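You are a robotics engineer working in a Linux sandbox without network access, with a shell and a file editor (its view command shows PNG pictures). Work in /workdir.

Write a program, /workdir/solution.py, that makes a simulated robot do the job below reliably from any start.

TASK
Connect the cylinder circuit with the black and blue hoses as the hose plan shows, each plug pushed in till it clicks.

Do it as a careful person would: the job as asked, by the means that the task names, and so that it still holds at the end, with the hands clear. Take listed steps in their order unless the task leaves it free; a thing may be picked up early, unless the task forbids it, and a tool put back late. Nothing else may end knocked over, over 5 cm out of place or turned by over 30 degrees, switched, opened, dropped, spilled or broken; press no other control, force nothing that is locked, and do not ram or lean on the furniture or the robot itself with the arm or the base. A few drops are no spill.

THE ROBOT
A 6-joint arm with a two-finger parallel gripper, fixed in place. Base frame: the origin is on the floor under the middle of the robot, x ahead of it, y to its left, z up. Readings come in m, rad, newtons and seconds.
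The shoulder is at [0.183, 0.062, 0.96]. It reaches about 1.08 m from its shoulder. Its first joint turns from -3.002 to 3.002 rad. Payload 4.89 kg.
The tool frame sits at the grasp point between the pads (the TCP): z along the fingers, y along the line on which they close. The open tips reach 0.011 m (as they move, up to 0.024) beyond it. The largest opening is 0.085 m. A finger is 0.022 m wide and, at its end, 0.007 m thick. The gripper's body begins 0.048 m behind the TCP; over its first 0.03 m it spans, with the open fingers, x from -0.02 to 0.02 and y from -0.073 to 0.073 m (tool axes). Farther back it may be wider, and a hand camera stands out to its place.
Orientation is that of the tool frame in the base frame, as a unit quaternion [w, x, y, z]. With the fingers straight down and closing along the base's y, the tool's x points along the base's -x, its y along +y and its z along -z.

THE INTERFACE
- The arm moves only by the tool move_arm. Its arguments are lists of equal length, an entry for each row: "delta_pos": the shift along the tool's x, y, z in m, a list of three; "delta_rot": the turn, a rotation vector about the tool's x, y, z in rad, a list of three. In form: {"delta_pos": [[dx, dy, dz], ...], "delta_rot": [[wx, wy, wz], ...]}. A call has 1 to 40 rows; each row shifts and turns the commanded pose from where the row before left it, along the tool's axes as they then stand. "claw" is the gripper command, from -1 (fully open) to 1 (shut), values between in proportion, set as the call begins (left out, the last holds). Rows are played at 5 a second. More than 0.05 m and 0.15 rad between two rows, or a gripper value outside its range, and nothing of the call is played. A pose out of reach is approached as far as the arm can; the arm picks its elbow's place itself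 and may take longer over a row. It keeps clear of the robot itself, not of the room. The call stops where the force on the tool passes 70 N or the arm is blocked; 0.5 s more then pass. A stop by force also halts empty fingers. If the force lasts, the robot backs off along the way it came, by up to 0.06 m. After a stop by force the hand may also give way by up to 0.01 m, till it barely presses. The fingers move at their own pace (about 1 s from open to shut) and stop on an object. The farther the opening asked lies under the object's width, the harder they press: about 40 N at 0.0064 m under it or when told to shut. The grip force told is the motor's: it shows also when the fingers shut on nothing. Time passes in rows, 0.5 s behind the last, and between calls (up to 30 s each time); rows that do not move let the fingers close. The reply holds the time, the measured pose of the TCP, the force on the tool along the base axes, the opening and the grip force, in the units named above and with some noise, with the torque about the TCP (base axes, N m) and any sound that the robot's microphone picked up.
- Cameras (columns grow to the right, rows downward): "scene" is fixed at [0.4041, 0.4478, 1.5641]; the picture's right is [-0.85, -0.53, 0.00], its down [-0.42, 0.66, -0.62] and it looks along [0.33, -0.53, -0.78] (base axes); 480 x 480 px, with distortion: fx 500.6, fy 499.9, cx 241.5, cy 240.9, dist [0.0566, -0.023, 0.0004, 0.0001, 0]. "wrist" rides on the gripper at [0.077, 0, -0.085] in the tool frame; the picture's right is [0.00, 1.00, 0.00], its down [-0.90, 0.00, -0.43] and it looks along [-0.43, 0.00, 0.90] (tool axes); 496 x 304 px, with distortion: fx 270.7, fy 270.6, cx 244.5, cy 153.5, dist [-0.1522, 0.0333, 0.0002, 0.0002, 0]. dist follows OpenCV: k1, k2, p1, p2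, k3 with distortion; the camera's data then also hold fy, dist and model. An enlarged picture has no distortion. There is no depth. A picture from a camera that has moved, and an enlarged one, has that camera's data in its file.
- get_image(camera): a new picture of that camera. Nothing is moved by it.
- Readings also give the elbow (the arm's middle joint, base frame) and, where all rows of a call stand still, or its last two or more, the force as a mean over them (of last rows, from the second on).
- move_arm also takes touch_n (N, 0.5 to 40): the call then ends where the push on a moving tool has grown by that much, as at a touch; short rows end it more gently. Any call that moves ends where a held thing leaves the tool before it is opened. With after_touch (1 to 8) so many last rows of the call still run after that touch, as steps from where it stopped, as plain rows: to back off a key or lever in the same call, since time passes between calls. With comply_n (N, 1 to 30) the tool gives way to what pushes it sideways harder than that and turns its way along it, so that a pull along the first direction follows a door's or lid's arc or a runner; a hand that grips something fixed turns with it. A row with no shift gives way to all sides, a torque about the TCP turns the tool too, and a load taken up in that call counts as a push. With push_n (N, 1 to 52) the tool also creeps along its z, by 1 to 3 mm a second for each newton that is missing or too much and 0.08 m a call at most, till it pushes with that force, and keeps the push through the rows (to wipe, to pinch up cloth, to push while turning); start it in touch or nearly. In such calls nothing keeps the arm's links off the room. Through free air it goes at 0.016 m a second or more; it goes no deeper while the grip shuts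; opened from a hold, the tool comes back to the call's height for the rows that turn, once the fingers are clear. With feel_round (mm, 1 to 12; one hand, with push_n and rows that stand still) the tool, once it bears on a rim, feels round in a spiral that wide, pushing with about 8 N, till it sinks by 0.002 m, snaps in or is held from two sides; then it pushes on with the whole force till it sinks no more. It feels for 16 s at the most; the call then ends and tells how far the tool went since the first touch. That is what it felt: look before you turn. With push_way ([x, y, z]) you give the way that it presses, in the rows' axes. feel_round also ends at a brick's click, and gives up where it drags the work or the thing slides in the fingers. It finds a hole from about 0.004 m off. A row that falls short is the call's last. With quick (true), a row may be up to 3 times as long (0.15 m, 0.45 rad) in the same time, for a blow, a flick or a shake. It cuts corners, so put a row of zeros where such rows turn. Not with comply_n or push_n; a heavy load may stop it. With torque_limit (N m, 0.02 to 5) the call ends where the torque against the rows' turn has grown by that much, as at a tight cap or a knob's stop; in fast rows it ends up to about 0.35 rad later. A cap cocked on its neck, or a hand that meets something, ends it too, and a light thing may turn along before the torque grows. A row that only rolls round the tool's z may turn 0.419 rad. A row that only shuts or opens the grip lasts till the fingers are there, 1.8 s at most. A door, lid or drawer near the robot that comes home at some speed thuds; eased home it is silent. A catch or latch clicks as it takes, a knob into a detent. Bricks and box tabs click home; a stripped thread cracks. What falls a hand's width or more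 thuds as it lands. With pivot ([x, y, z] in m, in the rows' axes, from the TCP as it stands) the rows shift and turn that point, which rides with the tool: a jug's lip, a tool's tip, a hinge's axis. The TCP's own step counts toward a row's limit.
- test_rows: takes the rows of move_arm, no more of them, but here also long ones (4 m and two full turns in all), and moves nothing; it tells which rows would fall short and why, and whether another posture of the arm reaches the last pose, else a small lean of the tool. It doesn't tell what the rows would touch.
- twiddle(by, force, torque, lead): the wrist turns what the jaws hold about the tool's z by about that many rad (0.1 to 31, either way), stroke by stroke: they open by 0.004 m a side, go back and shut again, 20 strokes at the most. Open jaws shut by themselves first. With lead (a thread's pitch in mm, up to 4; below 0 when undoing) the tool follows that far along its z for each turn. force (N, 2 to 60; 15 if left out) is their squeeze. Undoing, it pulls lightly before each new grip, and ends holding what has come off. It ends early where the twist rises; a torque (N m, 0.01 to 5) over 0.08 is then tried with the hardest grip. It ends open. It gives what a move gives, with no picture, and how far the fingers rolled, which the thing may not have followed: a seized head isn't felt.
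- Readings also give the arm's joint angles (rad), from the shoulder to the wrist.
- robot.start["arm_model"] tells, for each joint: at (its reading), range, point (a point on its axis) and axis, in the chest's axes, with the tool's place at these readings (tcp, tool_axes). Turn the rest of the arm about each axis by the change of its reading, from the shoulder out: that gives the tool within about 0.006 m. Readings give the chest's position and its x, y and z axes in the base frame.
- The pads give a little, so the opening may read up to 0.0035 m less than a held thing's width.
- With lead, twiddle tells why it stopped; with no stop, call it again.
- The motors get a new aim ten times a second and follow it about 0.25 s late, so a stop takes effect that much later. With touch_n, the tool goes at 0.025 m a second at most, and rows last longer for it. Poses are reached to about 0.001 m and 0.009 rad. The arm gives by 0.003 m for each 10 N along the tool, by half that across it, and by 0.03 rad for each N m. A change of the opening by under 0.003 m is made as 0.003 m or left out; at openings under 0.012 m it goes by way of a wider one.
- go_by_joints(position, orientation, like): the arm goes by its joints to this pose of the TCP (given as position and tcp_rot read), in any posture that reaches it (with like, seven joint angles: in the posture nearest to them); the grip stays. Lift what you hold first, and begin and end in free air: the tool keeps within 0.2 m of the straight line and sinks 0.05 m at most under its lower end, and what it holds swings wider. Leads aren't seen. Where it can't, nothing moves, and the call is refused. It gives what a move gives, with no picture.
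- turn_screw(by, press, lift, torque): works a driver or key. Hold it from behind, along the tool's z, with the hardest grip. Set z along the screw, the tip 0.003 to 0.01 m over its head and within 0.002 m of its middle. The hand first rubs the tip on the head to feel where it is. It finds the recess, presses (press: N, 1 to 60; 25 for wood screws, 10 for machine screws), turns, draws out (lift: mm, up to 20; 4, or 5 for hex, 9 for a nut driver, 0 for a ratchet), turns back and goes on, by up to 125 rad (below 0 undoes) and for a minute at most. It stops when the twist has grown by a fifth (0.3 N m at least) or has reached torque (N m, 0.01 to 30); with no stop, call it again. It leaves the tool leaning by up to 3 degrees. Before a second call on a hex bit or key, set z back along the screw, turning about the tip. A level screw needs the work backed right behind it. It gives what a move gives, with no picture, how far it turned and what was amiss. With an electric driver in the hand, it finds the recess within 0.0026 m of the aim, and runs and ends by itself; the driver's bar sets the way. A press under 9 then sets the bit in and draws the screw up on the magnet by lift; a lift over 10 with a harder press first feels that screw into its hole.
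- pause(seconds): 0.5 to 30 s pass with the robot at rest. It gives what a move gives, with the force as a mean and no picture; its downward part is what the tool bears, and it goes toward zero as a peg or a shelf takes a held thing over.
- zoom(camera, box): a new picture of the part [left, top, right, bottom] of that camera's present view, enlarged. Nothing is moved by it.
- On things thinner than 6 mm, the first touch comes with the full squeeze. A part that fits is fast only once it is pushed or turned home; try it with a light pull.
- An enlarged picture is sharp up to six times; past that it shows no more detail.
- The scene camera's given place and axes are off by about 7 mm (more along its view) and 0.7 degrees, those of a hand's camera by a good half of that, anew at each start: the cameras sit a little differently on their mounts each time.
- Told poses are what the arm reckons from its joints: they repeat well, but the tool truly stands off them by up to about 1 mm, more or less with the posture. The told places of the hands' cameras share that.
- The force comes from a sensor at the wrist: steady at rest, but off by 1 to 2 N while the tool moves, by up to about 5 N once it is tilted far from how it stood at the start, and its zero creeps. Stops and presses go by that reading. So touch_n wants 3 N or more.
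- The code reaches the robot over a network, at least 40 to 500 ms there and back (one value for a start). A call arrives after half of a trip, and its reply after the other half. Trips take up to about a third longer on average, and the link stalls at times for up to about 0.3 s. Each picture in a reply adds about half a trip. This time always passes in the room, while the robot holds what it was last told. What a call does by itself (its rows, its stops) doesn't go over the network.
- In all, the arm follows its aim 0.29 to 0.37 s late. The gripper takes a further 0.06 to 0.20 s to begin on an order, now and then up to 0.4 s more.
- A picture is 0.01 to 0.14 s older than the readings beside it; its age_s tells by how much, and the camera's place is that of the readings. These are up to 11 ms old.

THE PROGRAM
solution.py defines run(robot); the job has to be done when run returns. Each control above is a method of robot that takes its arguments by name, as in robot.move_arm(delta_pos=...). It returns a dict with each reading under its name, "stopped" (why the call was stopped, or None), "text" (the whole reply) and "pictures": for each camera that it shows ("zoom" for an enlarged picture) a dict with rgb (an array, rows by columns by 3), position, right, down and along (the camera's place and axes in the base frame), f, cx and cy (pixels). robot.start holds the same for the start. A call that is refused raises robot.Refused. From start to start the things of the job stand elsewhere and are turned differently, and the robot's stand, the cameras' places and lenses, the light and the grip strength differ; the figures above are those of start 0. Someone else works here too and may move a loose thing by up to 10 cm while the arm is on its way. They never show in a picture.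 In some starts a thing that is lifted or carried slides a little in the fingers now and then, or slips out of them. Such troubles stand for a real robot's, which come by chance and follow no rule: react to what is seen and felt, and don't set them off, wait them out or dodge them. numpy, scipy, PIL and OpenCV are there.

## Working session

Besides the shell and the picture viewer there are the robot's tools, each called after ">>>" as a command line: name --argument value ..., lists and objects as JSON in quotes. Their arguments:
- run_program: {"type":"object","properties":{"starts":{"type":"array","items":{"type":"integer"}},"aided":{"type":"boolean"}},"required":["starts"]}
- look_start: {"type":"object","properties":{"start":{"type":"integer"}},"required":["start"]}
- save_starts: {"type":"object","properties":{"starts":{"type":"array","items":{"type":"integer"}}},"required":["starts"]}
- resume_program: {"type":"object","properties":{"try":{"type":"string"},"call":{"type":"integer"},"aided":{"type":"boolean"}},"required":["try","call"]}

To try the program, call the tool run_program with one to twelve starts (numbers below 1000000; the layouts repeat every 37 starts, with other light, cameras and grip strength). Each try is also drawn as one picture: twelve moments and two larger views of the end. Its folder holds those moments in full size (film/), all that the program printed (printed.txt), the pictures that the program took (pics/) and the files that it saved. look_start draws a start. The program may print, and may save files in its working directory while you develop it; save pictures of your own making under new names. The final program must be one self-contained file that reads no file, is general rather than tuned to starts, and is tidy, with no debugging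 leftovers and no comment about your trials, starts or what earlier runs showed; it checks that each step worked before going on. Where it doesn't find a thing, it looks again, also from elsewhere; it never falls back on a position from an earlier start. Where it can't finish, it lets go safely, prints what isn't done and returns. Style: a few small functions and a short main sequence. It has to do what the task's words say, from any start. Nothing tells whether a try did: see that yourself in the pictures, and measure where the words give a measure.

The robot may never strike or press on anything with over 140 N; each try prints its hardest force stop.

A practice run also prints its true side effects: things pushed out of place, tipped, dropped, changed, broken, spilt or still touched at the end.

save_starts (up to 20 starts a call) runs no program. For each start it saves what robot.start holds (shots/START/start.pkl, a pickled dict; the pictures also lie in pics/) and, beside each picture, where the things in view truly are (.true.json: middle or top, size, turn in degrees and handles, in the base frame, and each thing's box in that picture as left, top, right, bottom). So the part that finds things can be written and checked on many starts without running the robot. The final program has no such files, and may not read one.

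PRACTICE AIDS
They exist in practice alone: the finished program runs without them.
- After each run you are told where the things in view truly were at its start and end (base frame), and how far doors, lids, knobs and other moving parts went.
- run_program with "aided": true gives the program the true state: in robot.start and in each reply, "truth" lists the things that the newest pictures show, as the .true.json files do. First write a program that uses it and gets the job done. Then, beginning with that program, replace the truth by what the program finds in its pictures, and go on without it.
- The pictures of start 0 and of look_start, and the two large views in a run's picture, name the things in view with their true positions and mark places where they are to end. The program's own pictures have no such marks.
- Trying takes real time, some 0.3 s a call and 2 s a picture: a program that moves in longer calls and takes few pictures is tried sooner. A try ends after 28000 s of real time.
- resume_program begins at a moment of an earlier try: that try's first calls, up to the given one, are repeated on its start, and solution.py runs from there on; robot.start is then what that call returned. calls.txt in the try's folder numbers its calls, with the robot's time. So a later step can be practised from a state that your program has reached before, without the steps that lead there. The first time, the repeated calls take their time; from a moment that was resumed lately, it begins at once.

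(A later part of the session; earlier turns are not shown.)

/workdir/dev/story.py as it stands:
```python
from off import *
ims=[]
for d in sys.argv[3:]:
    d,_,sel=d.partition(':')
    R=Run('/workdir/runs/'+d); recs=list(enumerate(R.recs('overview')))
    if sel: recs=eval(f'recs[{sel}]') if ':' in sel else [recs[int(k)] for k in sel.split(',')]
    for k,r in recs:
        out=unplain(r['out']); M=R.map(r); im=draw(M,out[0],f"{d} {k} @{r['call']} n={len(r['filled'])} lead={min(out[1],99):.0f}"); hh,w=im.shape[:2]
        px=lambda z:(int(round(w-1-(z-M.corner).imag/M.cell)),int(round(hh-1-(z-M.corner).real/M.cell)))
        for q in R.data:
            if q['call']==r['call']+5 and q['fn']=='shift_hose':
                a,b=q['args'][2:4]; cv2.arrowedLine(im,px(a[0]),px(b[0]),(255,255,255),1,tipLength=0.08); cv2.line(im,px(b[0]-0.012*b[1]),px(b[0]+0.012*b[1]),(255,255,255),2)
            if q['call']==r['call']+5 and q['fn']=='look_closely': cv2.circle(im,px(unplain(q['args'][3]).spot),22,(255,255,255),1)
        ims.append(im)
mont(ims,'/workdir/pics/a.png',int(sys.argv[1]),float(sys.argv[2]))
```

>>> run_program --starts '[74,75,76,78,79,80,81,83,91,99,100,102]'

```text
start 74: the program ran to its end; ended at 867 s after 383 calls; force stops 0; side effects: none; picture: runs/024_start74/film.png
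truly, at the start (base frame, m): black hose middle [0.818, 0.057, 0.743]; black hose plug middle [0.805, 0.186, 0.746], turned -177.0 degrees; black hose plug middle [0.831, -0.072, 0.746], turned -176.0 degrees; black hose middle [0.745, -0.174, 0.743]; black hose plug middle [0.751, -0.045, 0.746], turned 179.0 degrees; black hose plug middle [0.74, -0.304, 0.746], turned 176.0 degrees; blue hose middle [0.769, -0.007, 0.743]; blue hose plug middle [0.725, 0.193, 0.746], turned -172.0 degrees; blue hose plug middle [0.814, -0.207, 0.746], turned -173.0 degrees; blue hose middle [0.713, 0.011, 0.743]; blue hose plug middle [0.663, 0.209, 0.746], turned -171.0 degrees; blue hose plug middle [0.764, -0.187, 0.747], turned -74.0 degrees; blue hose middle [0.597, -0.018, 0.743]; blue hose plug middle [0.585, 0.186, 0.746], turned 178.0 degrees; blue hose plug middle [0.609, -0.222, 0.746], turned 178.0 degrees
truly, at the end (base frame, m): black hose middle [0.786, 0.152, 0.771]; black hose plug middle [0.858, 0.178, 0.778], turned -88.0 degrees; black hose plug middle [0.858, 0.123, 0.778], turned -86.0 degrees; black hose middle [0.787, 0.057, 0.77]; black hose plug middle [0.858, 0.092, 0.778], turned -5.0 degrees; black hose plug middle [0.859, 0.037, 0.778], turned -86.0 degrees; blue hose middle [0.763, 0.112, 0.758]; blue hose plug middle [0.859, 0.21, 0.779], turned -148.0 degrees; blue hose plug middle [0.859, 0.006, 0.778], turned -130.0 degrees; blue hose middle [0.753, -0.078, 0.759]; blue hose plug middle [0.859, -0.026, 0.778], turned 87.0 degrees; blue hose plug middle [0.859, -0.12, 0.778], turned 91.0 degrees; blue hose middle [0.756, -0.137, 0.761]; blue hose plug middle [0.858, -0.059, 0.778], turned 53.0 degrees; blue hose plug middle [0.858, -0.221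, 0.778], turned -101.0 degrees
All five hoses are connected.

start 75: the program ran to its end; ended at 977 s after 436 calls; force stops 0; side effects: none; picture: runs/024_start75/film.png
truly, at the start (base frame, m): black hose middle [0.715, -0.176, 0.743]; black hose plug middle [0.703, -0.046, 0.746], turned -175.0 degrees; black hose plug middle [0.727, -0.305, 0.746], turned 179.0 degrees; black hose middle [0.747, -0.354, 0.743]; black hose plug middle [0.797, -0.235, 0.746], turned 156.0 degrees; black hose plug middle [0.696, -0.474, 0.746], turned 156.0 degrees; blue hose middle [0.719, -0.112, 0.744]; blue hose plug middle [0.699, 0.091, 0.746], turned -173.0 degrees; blue hose plug middle [0.71, -0.315, 0.746], turned -167.0 degrees; blue hose middle [0.566, -0.124, 0.743]; blue hose plug middle [0.599, 0.078, 0.746], turned 165.0 degrees; blue hose plug middle [0.534, -0.326, 0.746], turned 165.0 degrees; blue hose middle [0.636, -0.178, 0.743]; blue hose plug middle [0.651, 0.026, 0.746], turned 171.0 degrees; blue hose plug middle [0.622, -0.382, 0.746], turned 171.0 degrees
truly, at the end (base frame, m): black hose middle [0.736, -0.083, 0.768]; black hose plug middle [0.808, -0.058, 0.778], turned -88.0 degrees; black hose plug middle [0.808, -0.112, 0.777], turned -154.0 degrees; black hose middle [0.738, -0.01, 0.768]; black hose plug middle [0.809, 0.027, 0.778], turned -73.0 degrees; black hose plug middle [0.808, -0.026, 0.778], turned -154.0 degrees; blue hose middle [0.712, -0.039, 0.758]; blue hose plug middle [0.809, 0.06, 0.778], turned -1.0 degrees; blue hose plug middle [0.809, -0.144, 0.778], turned -162.0 degrees; blue hose middle [0.702, -0.229, 0.759]; blue hose plug middle [0.808, -0.176, 0.778], turned -84.0 degrees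; blue hose plug middle [0.809, -0.27, 0.778], turned -159.0 degrees; blue hose middle [0.706, -0.284, 0.761]; blue hose plug middle [0.808, -0.208, 0.778], turned 4.0 degrees; blue hose plug middle [0.809, -0.37, 0.778], turned -70.0 degrees
All five hoses are connected.

start 76: the program ran to its end; ended at 734 s after 393 calls; force stops 0; side effects: none; picture: runs/024_start76/film.png
truly, at the start (base frame, m): black hose middle [0.839, -0.012, 0.743]; black hose plug middle [0.831, 0.118, 0.746], turned -179.0 degrees; black hose plug middle [0.848, -0.141, 0.746], turned 179.0 degrees; black hose middle [0.802, -0.194, 0.743]; black hose plug middle [0.797, -0.066, 0.746], turned -174.0 degrees; black hose plug middle [0.787, -0.323, 0.746], turned 168.0 degrees; blue hose middle [0.72, -0.005, 0.743]; blue hose plug middle [0.676, 0.195, 0.746], turned -169.0 degrees; blue hose plug middle [0.761, -0.205, 0.746], turned -171.0 degrees; blue hose middle [0.732, -0.165, 0.743]; blue hose plug middle [0.725, 0.039, 0.747], turned -99.0 degrees; blue hose plug middle [0.77, -0.365, 0.746], turned -176.0 degrees; blue hose middle [0.619, -0.166, 0.743]; blue hose plug middle [0.611, 0.038, 0.746], turned 177.0 degrees; blue hose plug middle [0.627, -0.371, 0.746], turned 177.0 degrees; coil spring middle [0.633, 0.36, 0.748], turned 50.0 degrees
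truly, at the end (base frame, m): black hose middle [0.787, 0.103, 0.768]; black hose plug middle [0.859, 0.128, 0.778], turned -47.0 degrees; black hose plug middle [0.859, 0.074, 0.778], turned -99.0 degrees; black hose middle [0.787, 0.01, 0.769]; black hose plug middle [0.859, 0.042, 0.778], turned -25.0 degrees; black hose plug middle [0.859, -0.012, 0.778], turned 147.0 degrees; blue hose middle [0.761, 0.063, 0.758]; blue hose plug middle [0.859, 0.16, 0.778], turned 12.0 degrees; blue hose plug middle [0.858, -0.044, 0.778], turned -158.0 degrees; blue hose middle [0.752, -0.127, 0.759]; blue hose plug middle [0.858, -0.076, 0.778], turned -71.0 degrees; blue hose plug middle [0.858, -0.17, 0.778], turned 145.0 degrees; blue hose middle [0.756, -0.185, 0.76]; blue hose plug middle [0.859, -0.108, 0.778], turned 0.0 degrees; blue hose plug middle [0.859, -0.271, 0.778], turned -128.0 degrees
All five hoses are connected.

start 78: the program ran to its end; ended at 813 s after 413 calls; force stops 0; side effects: none; picture: runs/024_start78/film.png
truly, at the start (base frame, m): black hose middle [0.707, -0.131, 0.743]; black hose plug middle [0.678, -0.007, 0.746], turned -169.0 degrees; black hose plug middle [0.738, -0.255, 0.746], turned -166.0 degrees; black hose middle [0.678, -0.288, 0.743]; black hose plug middle [0.658, -0.16, 0.746], turned -176.0 degrees; black hose plug middle [0.696, -0.416, 0.746], turned -173.0 degrees; blue hose middle [0.682, -0.206, 0.745]; blue hose plug middle [0.73, -0.007, 0.746], turned 178.0 degrees; blue hose plug middle [0.641, -0.406, 0.746], turned 168.0 degrees; blue hose middle [0.587, -0.221, 0.743]; blue hose plug middle [0.633, -0.021, 0.746], turned 158.0 degrees; blue hose plug middle [0.538, -0.42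, 0.746], turned 158.0 degrees; blue hose middle [0.588, -0.133, 0.743]; blue hose plug middle [0.63, 0.068, 0.746], turned 161.0 degrees; blue hose plug middle [0.549, -0.334, 0.746], turned 164.0 degrees; coil spring middle [0.533, 0.23, 0.748], turned 120.0 degrees
truly, at the end (base frame, m): black hose middle [0.686, 0.054, 0.769]; black hose plug middle [0.759, 0.078, 0.778], turned -28.0 degrees; black hose plug middle [0.758, 0.024, 0.778], turned -90.0 degrees; black hose middle [0.687, -0.042, 0.768]; black hose plug middle [0.758, -0.008, 0.778], turned -11.0 degrees; black hose plug middle [0.758, -0.062, 0.778], turned -118.0 degrees; blue hose middle [0.662, 0.008, 0.758]; blue hose plug middle [0.759, 0.109, 0.778], turned 79.0 degrees; blue hose plug middle [0.758, -0.095, 0.778], turned -101.0 degrees; blue hose middle [0.656, -0.245, 0.759]; blue hose plug middle [0.759, -0.158, 0.778], turned -90.0 degrees; blue hose plug middle [0.759, -0.32, 0.778], turned -97.0 degrees; blue hose middle [0.652, -0.17, 0.758]; blue hose plug middle [0.758, -0.126, 0.778], turned -43.0 degrees; blue hose plug middle [0.758, -0.22, 0.778], turned 159.0 degrees
All five hoses are connected.

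start 79: the program ran to its end; ended at 852 s after 423 calls; force stops 0; side effects: none; picture: runs/024_start79/film.png
truly, at the start (base frame, m): black hose middle [0.869, -0.137, 0.743]; black hose plug middle [0.892, -0.009, 0.746], turned 160.0 degrees; black hose plug middle [0.846, -0.265, 0.746], turned 159.0 degrees; black hose middle [0.878, -0.266, 0.743]; black hose plug middle [0.907, -0.14, 0.746], turned 164.0 degrees; black hose plug middle [0.861, -0.394, 0.746], turned 175.0 degrees; blue hose middle [0.844, -0.122, 0.743]; blue hose plug middle [0.859, 0.082, 0.746], turned 171.0 degrees; blue hose plug middle [0.829, -0.326, 0.746], turned 171.0 degrees; blue hose middle [0.688, -0.108, 0.743]; blue hose plug middle [0.674, 0.096, 0.746], turned 178.0 degrees; blue hose plug middle [0.701, -0.312, 0.746], turned 178.0 degrees; blue hose middle [0.662, -0.189, 0.743]; blue hose plug middle [0.641, 0.015, 0.746], turned -179.0 degrees; blue hose plug middle [0.683, -0.393, 0.746], turned -179.0 degrees; coil spring middle [0.683, 0.18, 0.748], turned 120.0 degrees
truly, at the end (base frame, m): black hose middle [0.836, 0.004, 0.771]; black hose plug middle [0.908, 0.028, 0.778], turned 49.0 degrees; black hose plug middle [0.908, -0.026, 0.778], turned -85.0 degrees; black hose middle [0.836, -0.091, 0.77]; black hose plug middle [0.908, -0.058, 0.778], turned 125.0 degrees; black hose plug middle [0.909, -0.112, 0.778], turned -111.0 degrees; blue hose middle [0.812, -0.038, 0.758]; blue hose plug middle [0.909, 0.06, 0.778], turned 96.0 degrees; blue hose plug middle [0.908, -0.144, 0.777], turned 155.0 degrees; blue hose middle [0.802, -0.229, 0.758]; blue hose plug middle [0.909, -0.176, 0.778], turned 0.0 degrees;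 blue hose plug middle [0.908, -0.27, 0.777], turned 167.0 degrees; blue hose middle [0.806, -0.284, 0.76]; blue hose plug middle [0.909, -0.208, 0.778], turned 22.0 degrees; blue hose plug middle [0.908, -0.37, 0.778], turned -165.0 degrees
All five hoses are connected.

start 80: the program ran to its end; ended at 689 s after 366 calls; force stops 0; side effects: none; picture: runs/024_start80/film.png
truly, at the start (base frame, m): black hose middle [0.877, -0.015, 0.743]; black hose plug middle [0.853, 0.113, 0.746], turned -171.0 degrees; black hose plug middle [0.902, -0.142, 0.746], turned -171.0 degrees; black hose middle [0.756, -0.085, 0.743]; black hose plug middle [0.785, 0.041, 0.746], turned 164.0 degrees; black hose plug middle [0.726, -0.212, 0.746], turned 164.0 degrees; blue hose middle [0.813, -0.215, 0.743]; blue hose plug middle [0.856, -0.015, 0.746], turned 163.0 degrees; blue hose plug middle [0.77, -0.415, 0.746], turned 163.0 degrees; blue hose middle [0.705, -0.084, 0.743]; blue hose plug middle [0.72, 0.12, 0.746], turned 170.0 degrees; blue hose plug middle [0.691, -0.288, 0.746], turned 170.0 degrees; blue hose middle [0.639, -0.168, 0.743]; blue hose plug middle [0.636, 0.037, 0.746], turned 176.0 degrees; blue hose plug middle [0.642, -0.372, 0.746], turned 176.0 degrees
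truly, at the end (base frame, m): black hose middle [0.836, 0.054, 0.77]; black hose plug middle [0.908, 0.078, 0.778], turned 13.0 degrees; black hose plug middle [0.909, 0.024, 0.778], turned -89.0 degrees; black hose middle [0.837, -0.044, 0.77]; black hose plug middle [0.909, -0.009, 0.778], turned 22.0 degrees; black hose plug middle [0.909, -0.062, 0.778], turned 60.0 degrees; blue hose middle [0.812, 0.01, 0.758]; blue hose plug middle [0.908, 0.109, 0.778], turned 77.0 degrees; blue hose plug middle [0.909, -0.094, 0.778], turned -87.0 degrees; blue hose middle [0.803, -0.179, 0.758]; blue hose plug middle [0.909, -0.126, 0.778], turned -17.0 degrees; blue hose plug middle [0.909, -0.22, 0.778], turned -101.0 degrees; blue hose middle [0.806, -0.236, 0.761]; blue hose plug middle [0.908, -0.159, 0.778], turned -108.0 degrees; blue hose plug middle [0.909, -0.32, 0.778], turned -85.0 degrees
All five hoses are connected.

start 81: the program ran to its end; ended at 825 s after 410 calls; force stops 0; side effects: none; picture: runs/024_start81/film.png
truly, at the start (base frame, m): black hose middle [0.821, -0.1, 0.743]; black hose plug middle [0.822, 0.03, 0.746], turned 178.0 degrees; black hose plug middle [0.821, -0.229, 0.746], turned 179.0 degrees; black hose middle [0.786, -0.233, 0.745]; black hose plug middle [0.845, -0.118, 0.747], turned -120.0 degrees; black hose plug middle [0.733, -0.352, 0.746], turned 149.0 degrees; blue hose middle [0.782, -0.111, 0.743]; blue hose plug middle [0.744, 0.089, 0.746], turned -166.0 degrees; blue hose plug middle [0.821, -0.311, 0.746], turned -170.0 degrees; blue hose middle [0.672, -0.246, 0.743]; blue hose plug middle [0.655, -0.042, 0.746], turned 179.0 degrees; blue hose plug middle [0.689, -0.45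, 0.746], turned 179.0 degrees; blue hose middle [0.587, -0.127, 0.743]; blue hose plug middle [0.574, 0.078, 0.746], turned 179.0 degrees; blue hose plug middle [0.6, -0.331, 0.746], turned 179.0 degrees
truly, at the end (base frame, m): black hose middle [0.787, 0.005, 0.769]; black hose plug middle [0.859, 0.028, 0.778], turned -77.0 degrees; black hose plug middle [0.859, -0.026, 0.778], turned -90.0 degrees; black hose middle [0.787, -0.092, 0.769]; black hose plug middle [0.859, -0.059, 0.778], turned 84.0 degrees; black hose plug middle [0.858, -0.112, 0.778], turned -128.0 degrees; blue hose middle [0.762, -0.038, 0.758]; blue hose plug middle [0.859, 0.06, 0.778], turned -3.0 degrees; blue hose plug middle [0.858, -0.144, 0.778], turned -167.0 degrees; blue hose middle [0.752, -0.228, 0.759]; blue hose plug middle [0.858, -0.176, 0.778], turned 73.0 degrees; blue hose plug middle [0.859, -0.27, 0.778], turned -133.0 degrees; blue hose middle [0.756, -0.285, 0.76]; blue hose plug middle [0.859, -0.208, 0.778], turned 59.0 degrees; blue hose plug middle [0.858, -0.37, 0.778], turned 169.0 degrees
All five hoses are connected.

start 83: the program ran to its end; ended at 573 s after 329 calls; force stops 0; side effects: none; picture: runs/024_start83/film.png
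truly, at the start (base frame, m): black hose middle [0.702, -0.001, 0.743]; black hose plug middle [0.67, 0.125, 0.746], turned -168.0 degrees; black hose plug middle [0.734, -0.127, 0.746], turned -168.0 degrees; black hose middle [0.643, -0.225, 0.743]; black hose plug middle [0.65, -0.096, 0.746], turned 175.0 degrees; black hose plug middle [0.636, -0.355, 0.746], turned 175.0 degrees; blue hose middle [0.567, -0.243, 0.743]; blue hose plug middle [0.602, -0.041, 0.746], turned 165.0 degrees; blue hose plug middle [0.532, -0.444, 0.746], turned 165.0 degrees; blue hose middle [0.549, -0.037, 0.743]; blue hose plug middle [0.564, 0.168, 0.746], turned 170.0 degrees; blue hose plug middle [0.533, -0.241, 0.746], turned 170.0 degrees; blue hose middle [0.482, -0.156, 0.743]; blue hose plug middle [0.479, 0.048, 0.746], turned 176.0 degrees; blue hose plug middle [0.484, -0.361, 0.746], turned 176.0 degrees; coil spring middle [0.533, 0.23, 0.748], turned 120.0 degrees
truly, at the end (base frame, m): black hose middle [0.686, 0.051, 0.769]; black hose plug middle [0.759, 0.077, 0.778], turned -61.0 degrees; black hose plug middle [0.759, 0.023, 0.778], turned -90.0 degrees; black hose middle [0.687, -0.041, 0.77]; black hose plug middle [0.758, -0.008, 0.778], turned 27.0 degrees; black hose plug middle [0.759, -0.062, 0.778], turned -96.0 degrees; blue hose middle [0.662, 0.011, 0.758]; blue hose plug middle [0.759, 0.11, 0.778], turned -52.0 degrees; blue hose plug middle [0.758, -0.095, 0.778], turned 28.0 degrees; blue hose middle [0.652, -0.179, 0.759]; blue hose plug middle [0.759, -0.126, 0.778], turned -73.0 degrees; blue hose plug middle [0.759, -0.22, 0.778], turned -173.0 degrees; blue hose middle [0.656, -0.233, 0.76]; blue hose plug middle [0.758, -0.158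, 0.778], turned -17.0 degrees; blue hose plug middle [0.758, -0.32, 0.778], turned 171.0 degrees
All five hoses are connected.

start 91: the program ran to its end; ended at 1114 s after 510 calls; force stops 0; side effects: none; picture: runs/024_start91/film.png
truly, at the start (base frame, m): black hose middle [0.839, 0.067, 0.743]; black hose plug middle [0.796, 0.189, 0.746], turned -163.0 degrees; black hose plug middle [0.883, -0.055, 0.746], turned 177.0 degrees; black hose middle [0.83, -0.057, 0.744]; black hose plug middle [0.809, 0.071, 0.746], turned -174.0 degrees; black hose plug middle [0.854, -0.185, 0.747], turned -79.0 degrees; blue hose middle [0.841, -0.142, 0.743]; blue hose plug middle [0.879, 0.059, 0.747], turned -102.0 degrees; blue hose plug middle [0.804, -0.344, 0.746], turned 169.0 degrees; blue hose middle [0.72, -0.126, 0.743]; blue hose plug middle [0.715, 0.079, 0.746], turned -176.0 degrees; blue hose plug middle [0.724, -0.33, 0.746], turned -176.0 degrees; blue hose middle [0.706, -0.02, 0.743]; blue hose plug middle [0.709, 0.185, 0.746], turned 174.0 degrees; blue hose plug middle [0.694, -0.224, 0.746], turned 168.0 degrees
truly, at the end (base frame, m): black hose middle [0.837, 0.102, 0.769]; black hose plug middle [0.908, 0.128, 0.778], turned -95.0 degrees; black hose plug middle [0.909, 0.074, 0.778], turned -88.0 degrees; black hose middle [0.836, 0.008, 0.769]; black hose plug middle [0.908, 0.041, 0.778], turned 46.0 degrees; black hose plug middle [0.908, -0.012, 0.778], turned -129.0 degrees; blue hose middle [0.813, 0.061, 0.757]; blue hose plug middle [0.908, 0.16, 0.778], turned -108.0 degrees; blue hose plug middle [0.909, -0.044, 0.778], turned 60.0 degrees; blue hose middle [0.806, -0.194, 0.76]; blue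 hose plug middle [0.908, -0.108, 0.778], turned 25.0 degrees; blue hose plug middle [0.908, -0.271, 0.778], turned 43.0 degrees; blue hose middle [0.802, -0.116, 0.758]; blue hose plug middle [0.909, -0.076, 0.778], turned -79.0 degrees; blue hose plug middle [0.908, -0.17, 0.778], turned 177.0 degrees
All five hoses are connected.

start 99: the program ran to its end; ended at 737 s after 378 calls; force stops 0; side effects: none; picture: runs/024_start99/film.png
truly, at the start (base frame, m): black hose middle [0.852, -0.159, 0.743]; black hose plug middle [0.828, -0.031, 0.746], turned -172.0 degrees; black hose plug middle [0.876, -0.286, 0.746], turned -172.0 degrees; black hose middle [0.776, -0.22, 0.743]; black hose plug middle [0.759, -0.091, 0.746], turned -178.0 degrees; black hose plug middle [0.807, -0.345, 0.746], turned -163.0 degrees; blue hose middle [0.752, -0.239, 0.743]; blue hose plug middle [0.739, -0.034, 0.746], turned 175.0 degrees; blue hose plug middle [0.772, -0.443, 0.746], turned -180.0 degrees; blue hose middle [0.675, -0.133, 0.743]; blue hose plug middle [0.63, 0.067, 0.746], turned -170.0 degrees; blue hose plug middle [0.721, -0.333, 0.746], turned -169.0 degrees; blue hose middle [0.697, -0.36, 0.743]; blue hose plug middle [0.705, -0.157, 0.747], turned -103.0 degrees; blue hose plug middle [0.714, -0.563, 0.746], turned -180.0 degrees
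truly, at the end (base frame, m): black hose middle [0.836, -0.045, 0.77]; black hose plug middle [0.909, -0.022, 0.778], turned 29.0 degrees; black hose plug middle [0.908, -0.076, 0.778], turned -87.0 degrees; black hose middle [0.837, -0.14, 0.77]; black hose plug middle [0.909, -0.108, 0.778], turned -91.0 degrees; black hose plug middle [0.909, -0.162, 0.778], turned -89.0 degrees; blue hose middle [0.812, -0.088, 0.758]; blue hose plug middle [0.908, 0.01, 0.778], turned 58.0 degrees; blue hose plug middle [0.908, -0.194, 0.778], turned 171.0 degrees; blue hose middle [0.804, -0.269, 0.76]; blue hose plug middle [0.909, -0.226, 0.778], turned 96.0 degrees; blue hose plug middle [0.909, -0.32, 0.778], turned 89.0 degrees; blue hose middle [0.805, -0.334, 0.764]; blue hose plug middle [0.908, -0.258, 0.778], turned -53.0 degrees; blue hose plug middle [0.909, -0.42, 0.778], turned -71.0 degrees
All five hoses are connected.

start 100: the program ran to its end; ended at 749 s after 413 calls; force stops 0; side effects: none; picture: runs/024_start100/film.png
truly, at the start (base frame, m): black hose middle [0.707, 0.043, 0.743]; black hose plug middle [0.693, 0.172, 0.746], turned -176.0 degrees; black hose plug middle [0.71, -0.085, 0.746], turned 173.0 degrees; black hose middle [0.698, -0.016, 0.744]; black hose plug middle [0.743, 0.105, 0.746], turned -105.0 degrees; black hose plug middle [0.648, -0.135, 0.746], turned 159.0 degrees; blue hose middle [0.568, -0.178, 0.743]; blue hose plug middle [0.636, 0.015, 0.746], turned 167.0 degrees; blue hose plug middle [0.496, -0.369, 0.746], turned 172.0 degrees; blue hose middle [0.517, -0.196, 0.744]; blue hose plug middle [0.527, 0.004, 0.746], turned 162.0 degrees; blue hose plug middle [0.568, -0.39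, 0.746], turned -136.0 degrees; blue hose middle [0.608, -0.118, 0.744]; blue hose plug middle [0.621, 0.08, 0.746], turned 151.0 degrees; blue hose plug middle [0.62, -0.321, 0.746], turned 171.0 degrees
truly, at the end (base frame, m): black hose middle [0.686, 0.099, 0.768]; black hose plug middle [0.758, 0.127, 0.778], turned 52.0 degrees; black hose plug middle [0.759, 0.074, 0.778], turned -121.0 degrees; black hose middle [0.687, 0.008, 0.77]; black hose plug middle [0.759, 0.042, 0.778], turned 5.0 degrees; black hose plug middle [0.759, -0.012, 0.778], turned 94.0 degrees; blue hose middle [0.656, -0.184, 0.761]; blue hose plug middle [0.759, -0.108, 0.778], turned -79.0 degrees; blue hose plug middle [0.759, -0.27, 0.778], turned -88.0 degrees; blue hose middle [0.652, -0.127, 0.759]; blue hose plug middle [0.759, -0.076, 0.778], turned -81.0 degrees; blue hose plug middle [0.758, -0.17, 0.778], turned -134.0 degrees; blue hose middle [0.662, 0.059, 0.758]; blue hose plug middle [0.759, 0.16, 0.778], turned -7.0 degrees; blue hose plug middle [0.759, -0.045, 0.778], turned -80.0 degrees
All five hoses are connected.

start 102: the program ran to its end; ended at 779 s after 369 calls; force stops 0; side effects: none; picture: runs/024_start102/film.png
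truly, at the start (base frame, m): black hose middle [0.899, -0.061, 0.743]; black hose plug middle [0.892, 0.068, 0.746], turned -179.0 degrees; black hose plug middle [0.906, -0.191, 0.746], turned -179.0 degrees; black hose middle [0.858, -0.354, 0.743]; black hose plug middle [0.852, -0.225, 0.746], turned -180.0 degrees; black hose plug middle [0.863, -0.484, 0.746], turned -180.0 degrees; blue hose middle [0.753, -0.285, 0.743]; blue hose plug middle [0.778, -0.082, 0.746], turned 168.0 degrees; blue hose plug middle [0.727, -0.488, 0.746], turned 168.0 degrees; blue hose middle [0.665, -0.114, 0.743]; blue hose plug middle [0.634, 0.088, 0.746], turned -177.0 degrees; blue hose plug middle [0.696, -0.317, 0.746], turned -177.0 degrees; blue hose middle [0.649, -0.277, 0.743]; blue hose plug middle [0.636, -0.073, 0.746], turned 179.0 degrees; blue hose plug middle [0.661, -0.482, 0.746], turned 178.0 degrees; coil spring middle [0.683, 0.26, 0.748], turned 50.0 degrees
truly, at the end (base frame, m): black hose middle [0.836, 0.002, 0.769]; black hose plug middle [0.909, 0.028, 0.778], turned 18.0 degrees; black hose plug middle [0.909, -0.026, 0.778], turned -152.0 degrees; black hose middle [0.837, -0.092, 0.77]; black hose plug middle [0.909, -0.058, 0.778], turned -62.0 degrees; black hose plug middle [0.908, -0.112, 0.778], turned -116.0 degrees; blue hose middle [0.812, -0.039, 0.758]; blue hose plug middle [0.909, 0.06, 0.778], turned -2.0 degrees; blue hose plug middle [0.909, -0.144, 0.778], turned 90.0 degrees; blue hose middle [0.802, -0.229, 0.759]; blue hose plug middle [0.909, -0.176, 0.778], turned -42.0 degrees; blue hose plug middle [0.908, -0.27, 0.778], turned -136.0 degrees; blue hose middle [0.806, -0.284, 0.761]; blue hose plug middle [0.909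, -0.208, 0.778], turned 36.0 degrees; blue hose plug middle [0.909, -0.37, 0.778], turned -156.0 degrees
All five hoses are connected.
```

```bash
cd /workdir/dev; python3 brief.py 024_start{74,75,76,78,79,80,81,83,91,99,100,102}; grep -l "leant\|hardest press" ../runs/024*/log.txt
```

```text
== 024_start74 Rail(0.8679+0.2104j,0.7402,0.0012)
2 @75 [start 2] notfree cov1 blu71(23cm) blu146(8cm) T99(13cm) SHIFT
3 @90 [start 2] free cov0 blu60(16cm) SHIFT
6 @168 [P1] free cov0 blu67(8cm) SHIFT
13 @376 PLAY {0.2,-1.2,0.4,-0.6,-0.4,-0.0,-0.0,0.4,-0.2,0.8}
   clean: 10 t=867.0
== 024_start75 Rail(0.8186+0.0608j,0.7403,0.0028)
0 @11 [P2] notfree cov0 bla-1(3cm) blu70(14cm) T75(6cm) SHIFT
1 @26 [P2] free cov0 bla-1(3cm) blu71(9cm) SHIFT [STOP carry:  in row 6: the force on the tool ch]
2 @41 [P2] free cov0 bla19(3cm) SHIFT
4 @88 lead=26.1 [start 1] notfree cov1 bla71(15cm) blu11(25cm) T10(7cm) SHIFT [STOP carry:  in row 7: the force on the tool ch]
7 @165 lead=27.4 [valve 14] notfree cov0 blu13(21cm) T65(6cm) SHIFT
8 @180 lead=24.7 [valve 14] free cov1 blu8(3cm) T0(7cm) valve 14 c2.6 L1.60 pick ok 21(-1,0) g31
9 @212 [P1] free cov0 blu34(14cm) SHIFT
10 @227 [P1] free cov0 blu1(10cm) P1 c1.7 L2.09 pick ok 20(-2,1) g23
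12 @291 [valve 4] free cov0 blu19(3cm) SHIFT
17 @429 PLAY {-0.0,0.4,0.2,-0.2,0.6,0.6,0.6,0.6,-0.2,-0.2}
   clean: 8 t=976.8
== 024_start76 Rail(0.8689+0.1589j,0.7399,-0.0013)
0 @11 [P2] notfree cov0 T20(none) RAKE
2 @55 lead=26.1 [start 1] notfree cov0 bla64(3cm) T59(3cm) SHIFT
5 @134 lead=21.2 [valve 14] notfree cov1 blu35(6cm) T60(3cm) SHIFT
7 @181 [P1] free cov1 blu99(16cm) T36(3cm) SHIFT
14 @386 PLAY {0.6,0.2,-0.2,0.2,0.4,0.4,0.4,0.4,0.4,0.4}
   clean: 10 t=733.8
== 024_start78 Rail(0.7676+0.1108j,0.7388,0.0030)
0 @11 [P2] free cov1 blu86(22cm) T61(17cm) SHIFT
5 @155 [P1] free cov0 blu25(4cm) blu63(7cm) SHIFT
6 @170 [P1] free cov0 blu46(3cm) SHIFT
7 @185 [P1] free cov0 blu9(3cm) P1 c2.5 L1.98 pick ok 19(-2,1) g31
9 @250 [valve 4] free cov0 blu13(4cm) valve 4 c2.0 L2.00 pick ok 17(-0,1) g31
10 @282 lead=27.6 [A] notfree cov0 blu14(4cm) T74(5cm) SHIFT
12 @328 [valve 2] free cov1 T71(5cm) SHIFT
13 @343 [valve 2] free cov1 T13(3cm) valve 2 c1.8 L1.96 pick ok 18(-1,1) g31
15 @406 PLAY {0.4,-0.0,0.6,-0.0,0.6,-0.2,0.8,-0.0,0.2,0.2}
   clean: 7 t=813.0
== 024_start79 Rail(0.9187+0.0583j,0.7382,-0.0030)
0 @11 [P2] notfree cov0 blu99(22cm) T60(24cm) SHIFT
1 @26 [P2] notfree cov0 T81(15cm) SHIFT
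3 @72 lead=26.7 [start 1] notfree cov0 blu48(14cm) T72(5cm) SHIFT
5 @118 [start 2] notfree cov0 blu62(5cm) T121(16cm) SHIFT
6 @133 [start 2] free cov0 blu50(6cm) SHIFT
12 @306 lead=14.8 [A] free cov1 blu54(4cm) T75(10cm) SHIFT
16 @416 PLAY {0.6,-0.4,-0.0,-0.0,-0.2,0.6,0.2,-0.0,0.8,0.4}
   clean: 10 t=852.0
== 024_start80 Rail(0.9174+0.1114j,0.7401,0.0026)
2 @74 [start 2] notfree cov0 blu48(11cm) T96(6cm) SHIFT
3 @89 [start 2] free cov0 blu58(11cm) SHIFT
12 @359 PLAY {0.8,-0.4,0.4,-0.0,-0.2,-0.0,0.6,0.8,-0.0,-0.0}
   clean: 10 t=688.8
== 024_start81 Rail(0.8682+0.0599j,0.7389,0.0016)
0 @11 [P2] notfree cov1 bla101(14cm) blu27(14cm) T20(none) SHIFT
1 @26 [P2] notfree cov0 blu70(9cm) T32(12cm) SHIFT
2 @41 [P2] notfree cov0 T40(7cm) SHIFT
3 @56 [P2] free cov1 blu13(5cm) T25(4cm) SHIFT
5 @103 lead=23.2 [start 1] notfree cov0 blu77(5cm) T69(3cm) SHIFT
15 @403 PLAY {-0.0,-0.4,0.4,0.2,0.6,0.6,0.6,0.2,0.2,0.8}
   clean: 10 t=825.4
== 024_start83 Rail(0.7691+0.1102j,0.7393,0.0001)
10 @322 PLAY {-0.0,-0.0,0.2,0.4,0.2,-0.2,-0.0,0.6,0.2,0.8}
   clean: 10 t=572.9
== 024_start91 Rail(0.9184+0.1611j,0.7388,0.0007)
0 @11 [P2] free cov1 bla32(10cm) blu86(16cm) T41(15cm) SHIFT
1 @26 [P2] free cov2 bla111(18cm) blu43(6cm) T19(16cm) SHIFT
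2 @41 [P2] free cov1 blu43(5cm) T33(29cm) SHIFT
3 @56 [P2] free cov1 blu30(6cm) T58(6cm) SHIFT
4 @71 [P2] free cov1 blu28(5cm) T27(7cm) SHIFT [STOP carry:  in row 7: the force on the tool ch]
5 @86 [P2] free cov1 blu23(7cm) T39(4cm) SHIFT
6 @101 [P2] free cov1 blu43(4cm) T10(4cm) SHIFT
7 @116 [P2] free cov1 blu31(12cm) T18(10cm) SHIFT
10 @194 [start 2] notfree cov1 blu-5(3cm) blu37(3cm) blu5(7cm) T-10(3cm) SHIFT
11 @209 [start 2] notfree cov1 blu-7(5cm) blu9(4cm) T-10(3cm) SHIFT
12 @224 [start 2] notfree cov0 blu-9(5cm) blu9(3cm) T51(9cm) SHIFT [STOP carry:  in row 6: the force on the tool ch]
14 @270 lead=26.7 [valve 14] notfree cov0 blu-4(3cm) T68(5cm) SHIFT
22 @503 PLAY {-0.4,-0.2,0.6,-0.2,0.4,-0.4,-0.2,0.6,0.8,0.6}
   clean: 10 t=1113.8
== 024_start99 Rail(0.9183+0.0098j,0.7390,-0.0000)
2 @74 [start 2] notfree cov0 blu78(6cm) T66(9cm) SHIFT
7 @215 [valve 4] free cov1 blu71(6cm) T80(4cm) SHIFT
8 @230 [valve 4] free cov1 blu-9(3cm) T4(4cm) valve 4 c2.2 L2.03 pick ok 19(1,2) g40
9 @262 lead=16.1 [A] free cov1 blu52(14cm) T-3(14cm) SHIFT [STOP carry:  in row 7: the force on the tool ch]
13 @371 PLAY {0.2,0.2,-0.2,0.4,-0.2,0.4,-0.0,0.6,-0.0,-0.0}
   clean: 9 t=737.4
== 024_start100 Rail(0.7668+0.1619j,0.7387,0.0043)
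0 @11 [P2] free cov1 bla138(21cm) T65(31cm) SHIFT
2 @58 lead=17.4 [start 1] notfree cov1 bla150(9cm) T94(6cm) SHIFT
6 @170 [P1] notfree cov0 blu49(6cm) T48(3cm) SHIFT
7 @185 [P1] free cov0 blu48(3cm) SHIFT
8 @200 [P1] free cov0 blu11(3cm) P1 c1.9 L2.01 pick ok 19(-3,1) g33
10 @265 [valve 4] free cov0 blu24(3cm) SHIFT
15 @406 PLAY {0.6,-0.0,0.2,0.2,-0.0,-0.0,0.2,0.4,0.8,-0.4}
   clean: 9 t=748.7
== 024_start102 Rail(0.9186+0.0602j,0.7387,0.0020)
0 @11 [P2] notfree cov0 T20(none) RAKE
2 @54 lead=26.3 [start 1] notfree cov0 T48(3cm) SHIFT
6 @162 [P1] free cov0 blu57(6cm) SHIFT
13 @362 PLAY {0.2,-0.2,-0.0,0.2,-0.0,-0.2,0.2,-0.2,0.2,0.2}
   clean: 10 t=779.3
```

```bash
cd /workdir/dev; python3 story.py 4 0.62 024_start91:0:16
```

```text
(no output)
```

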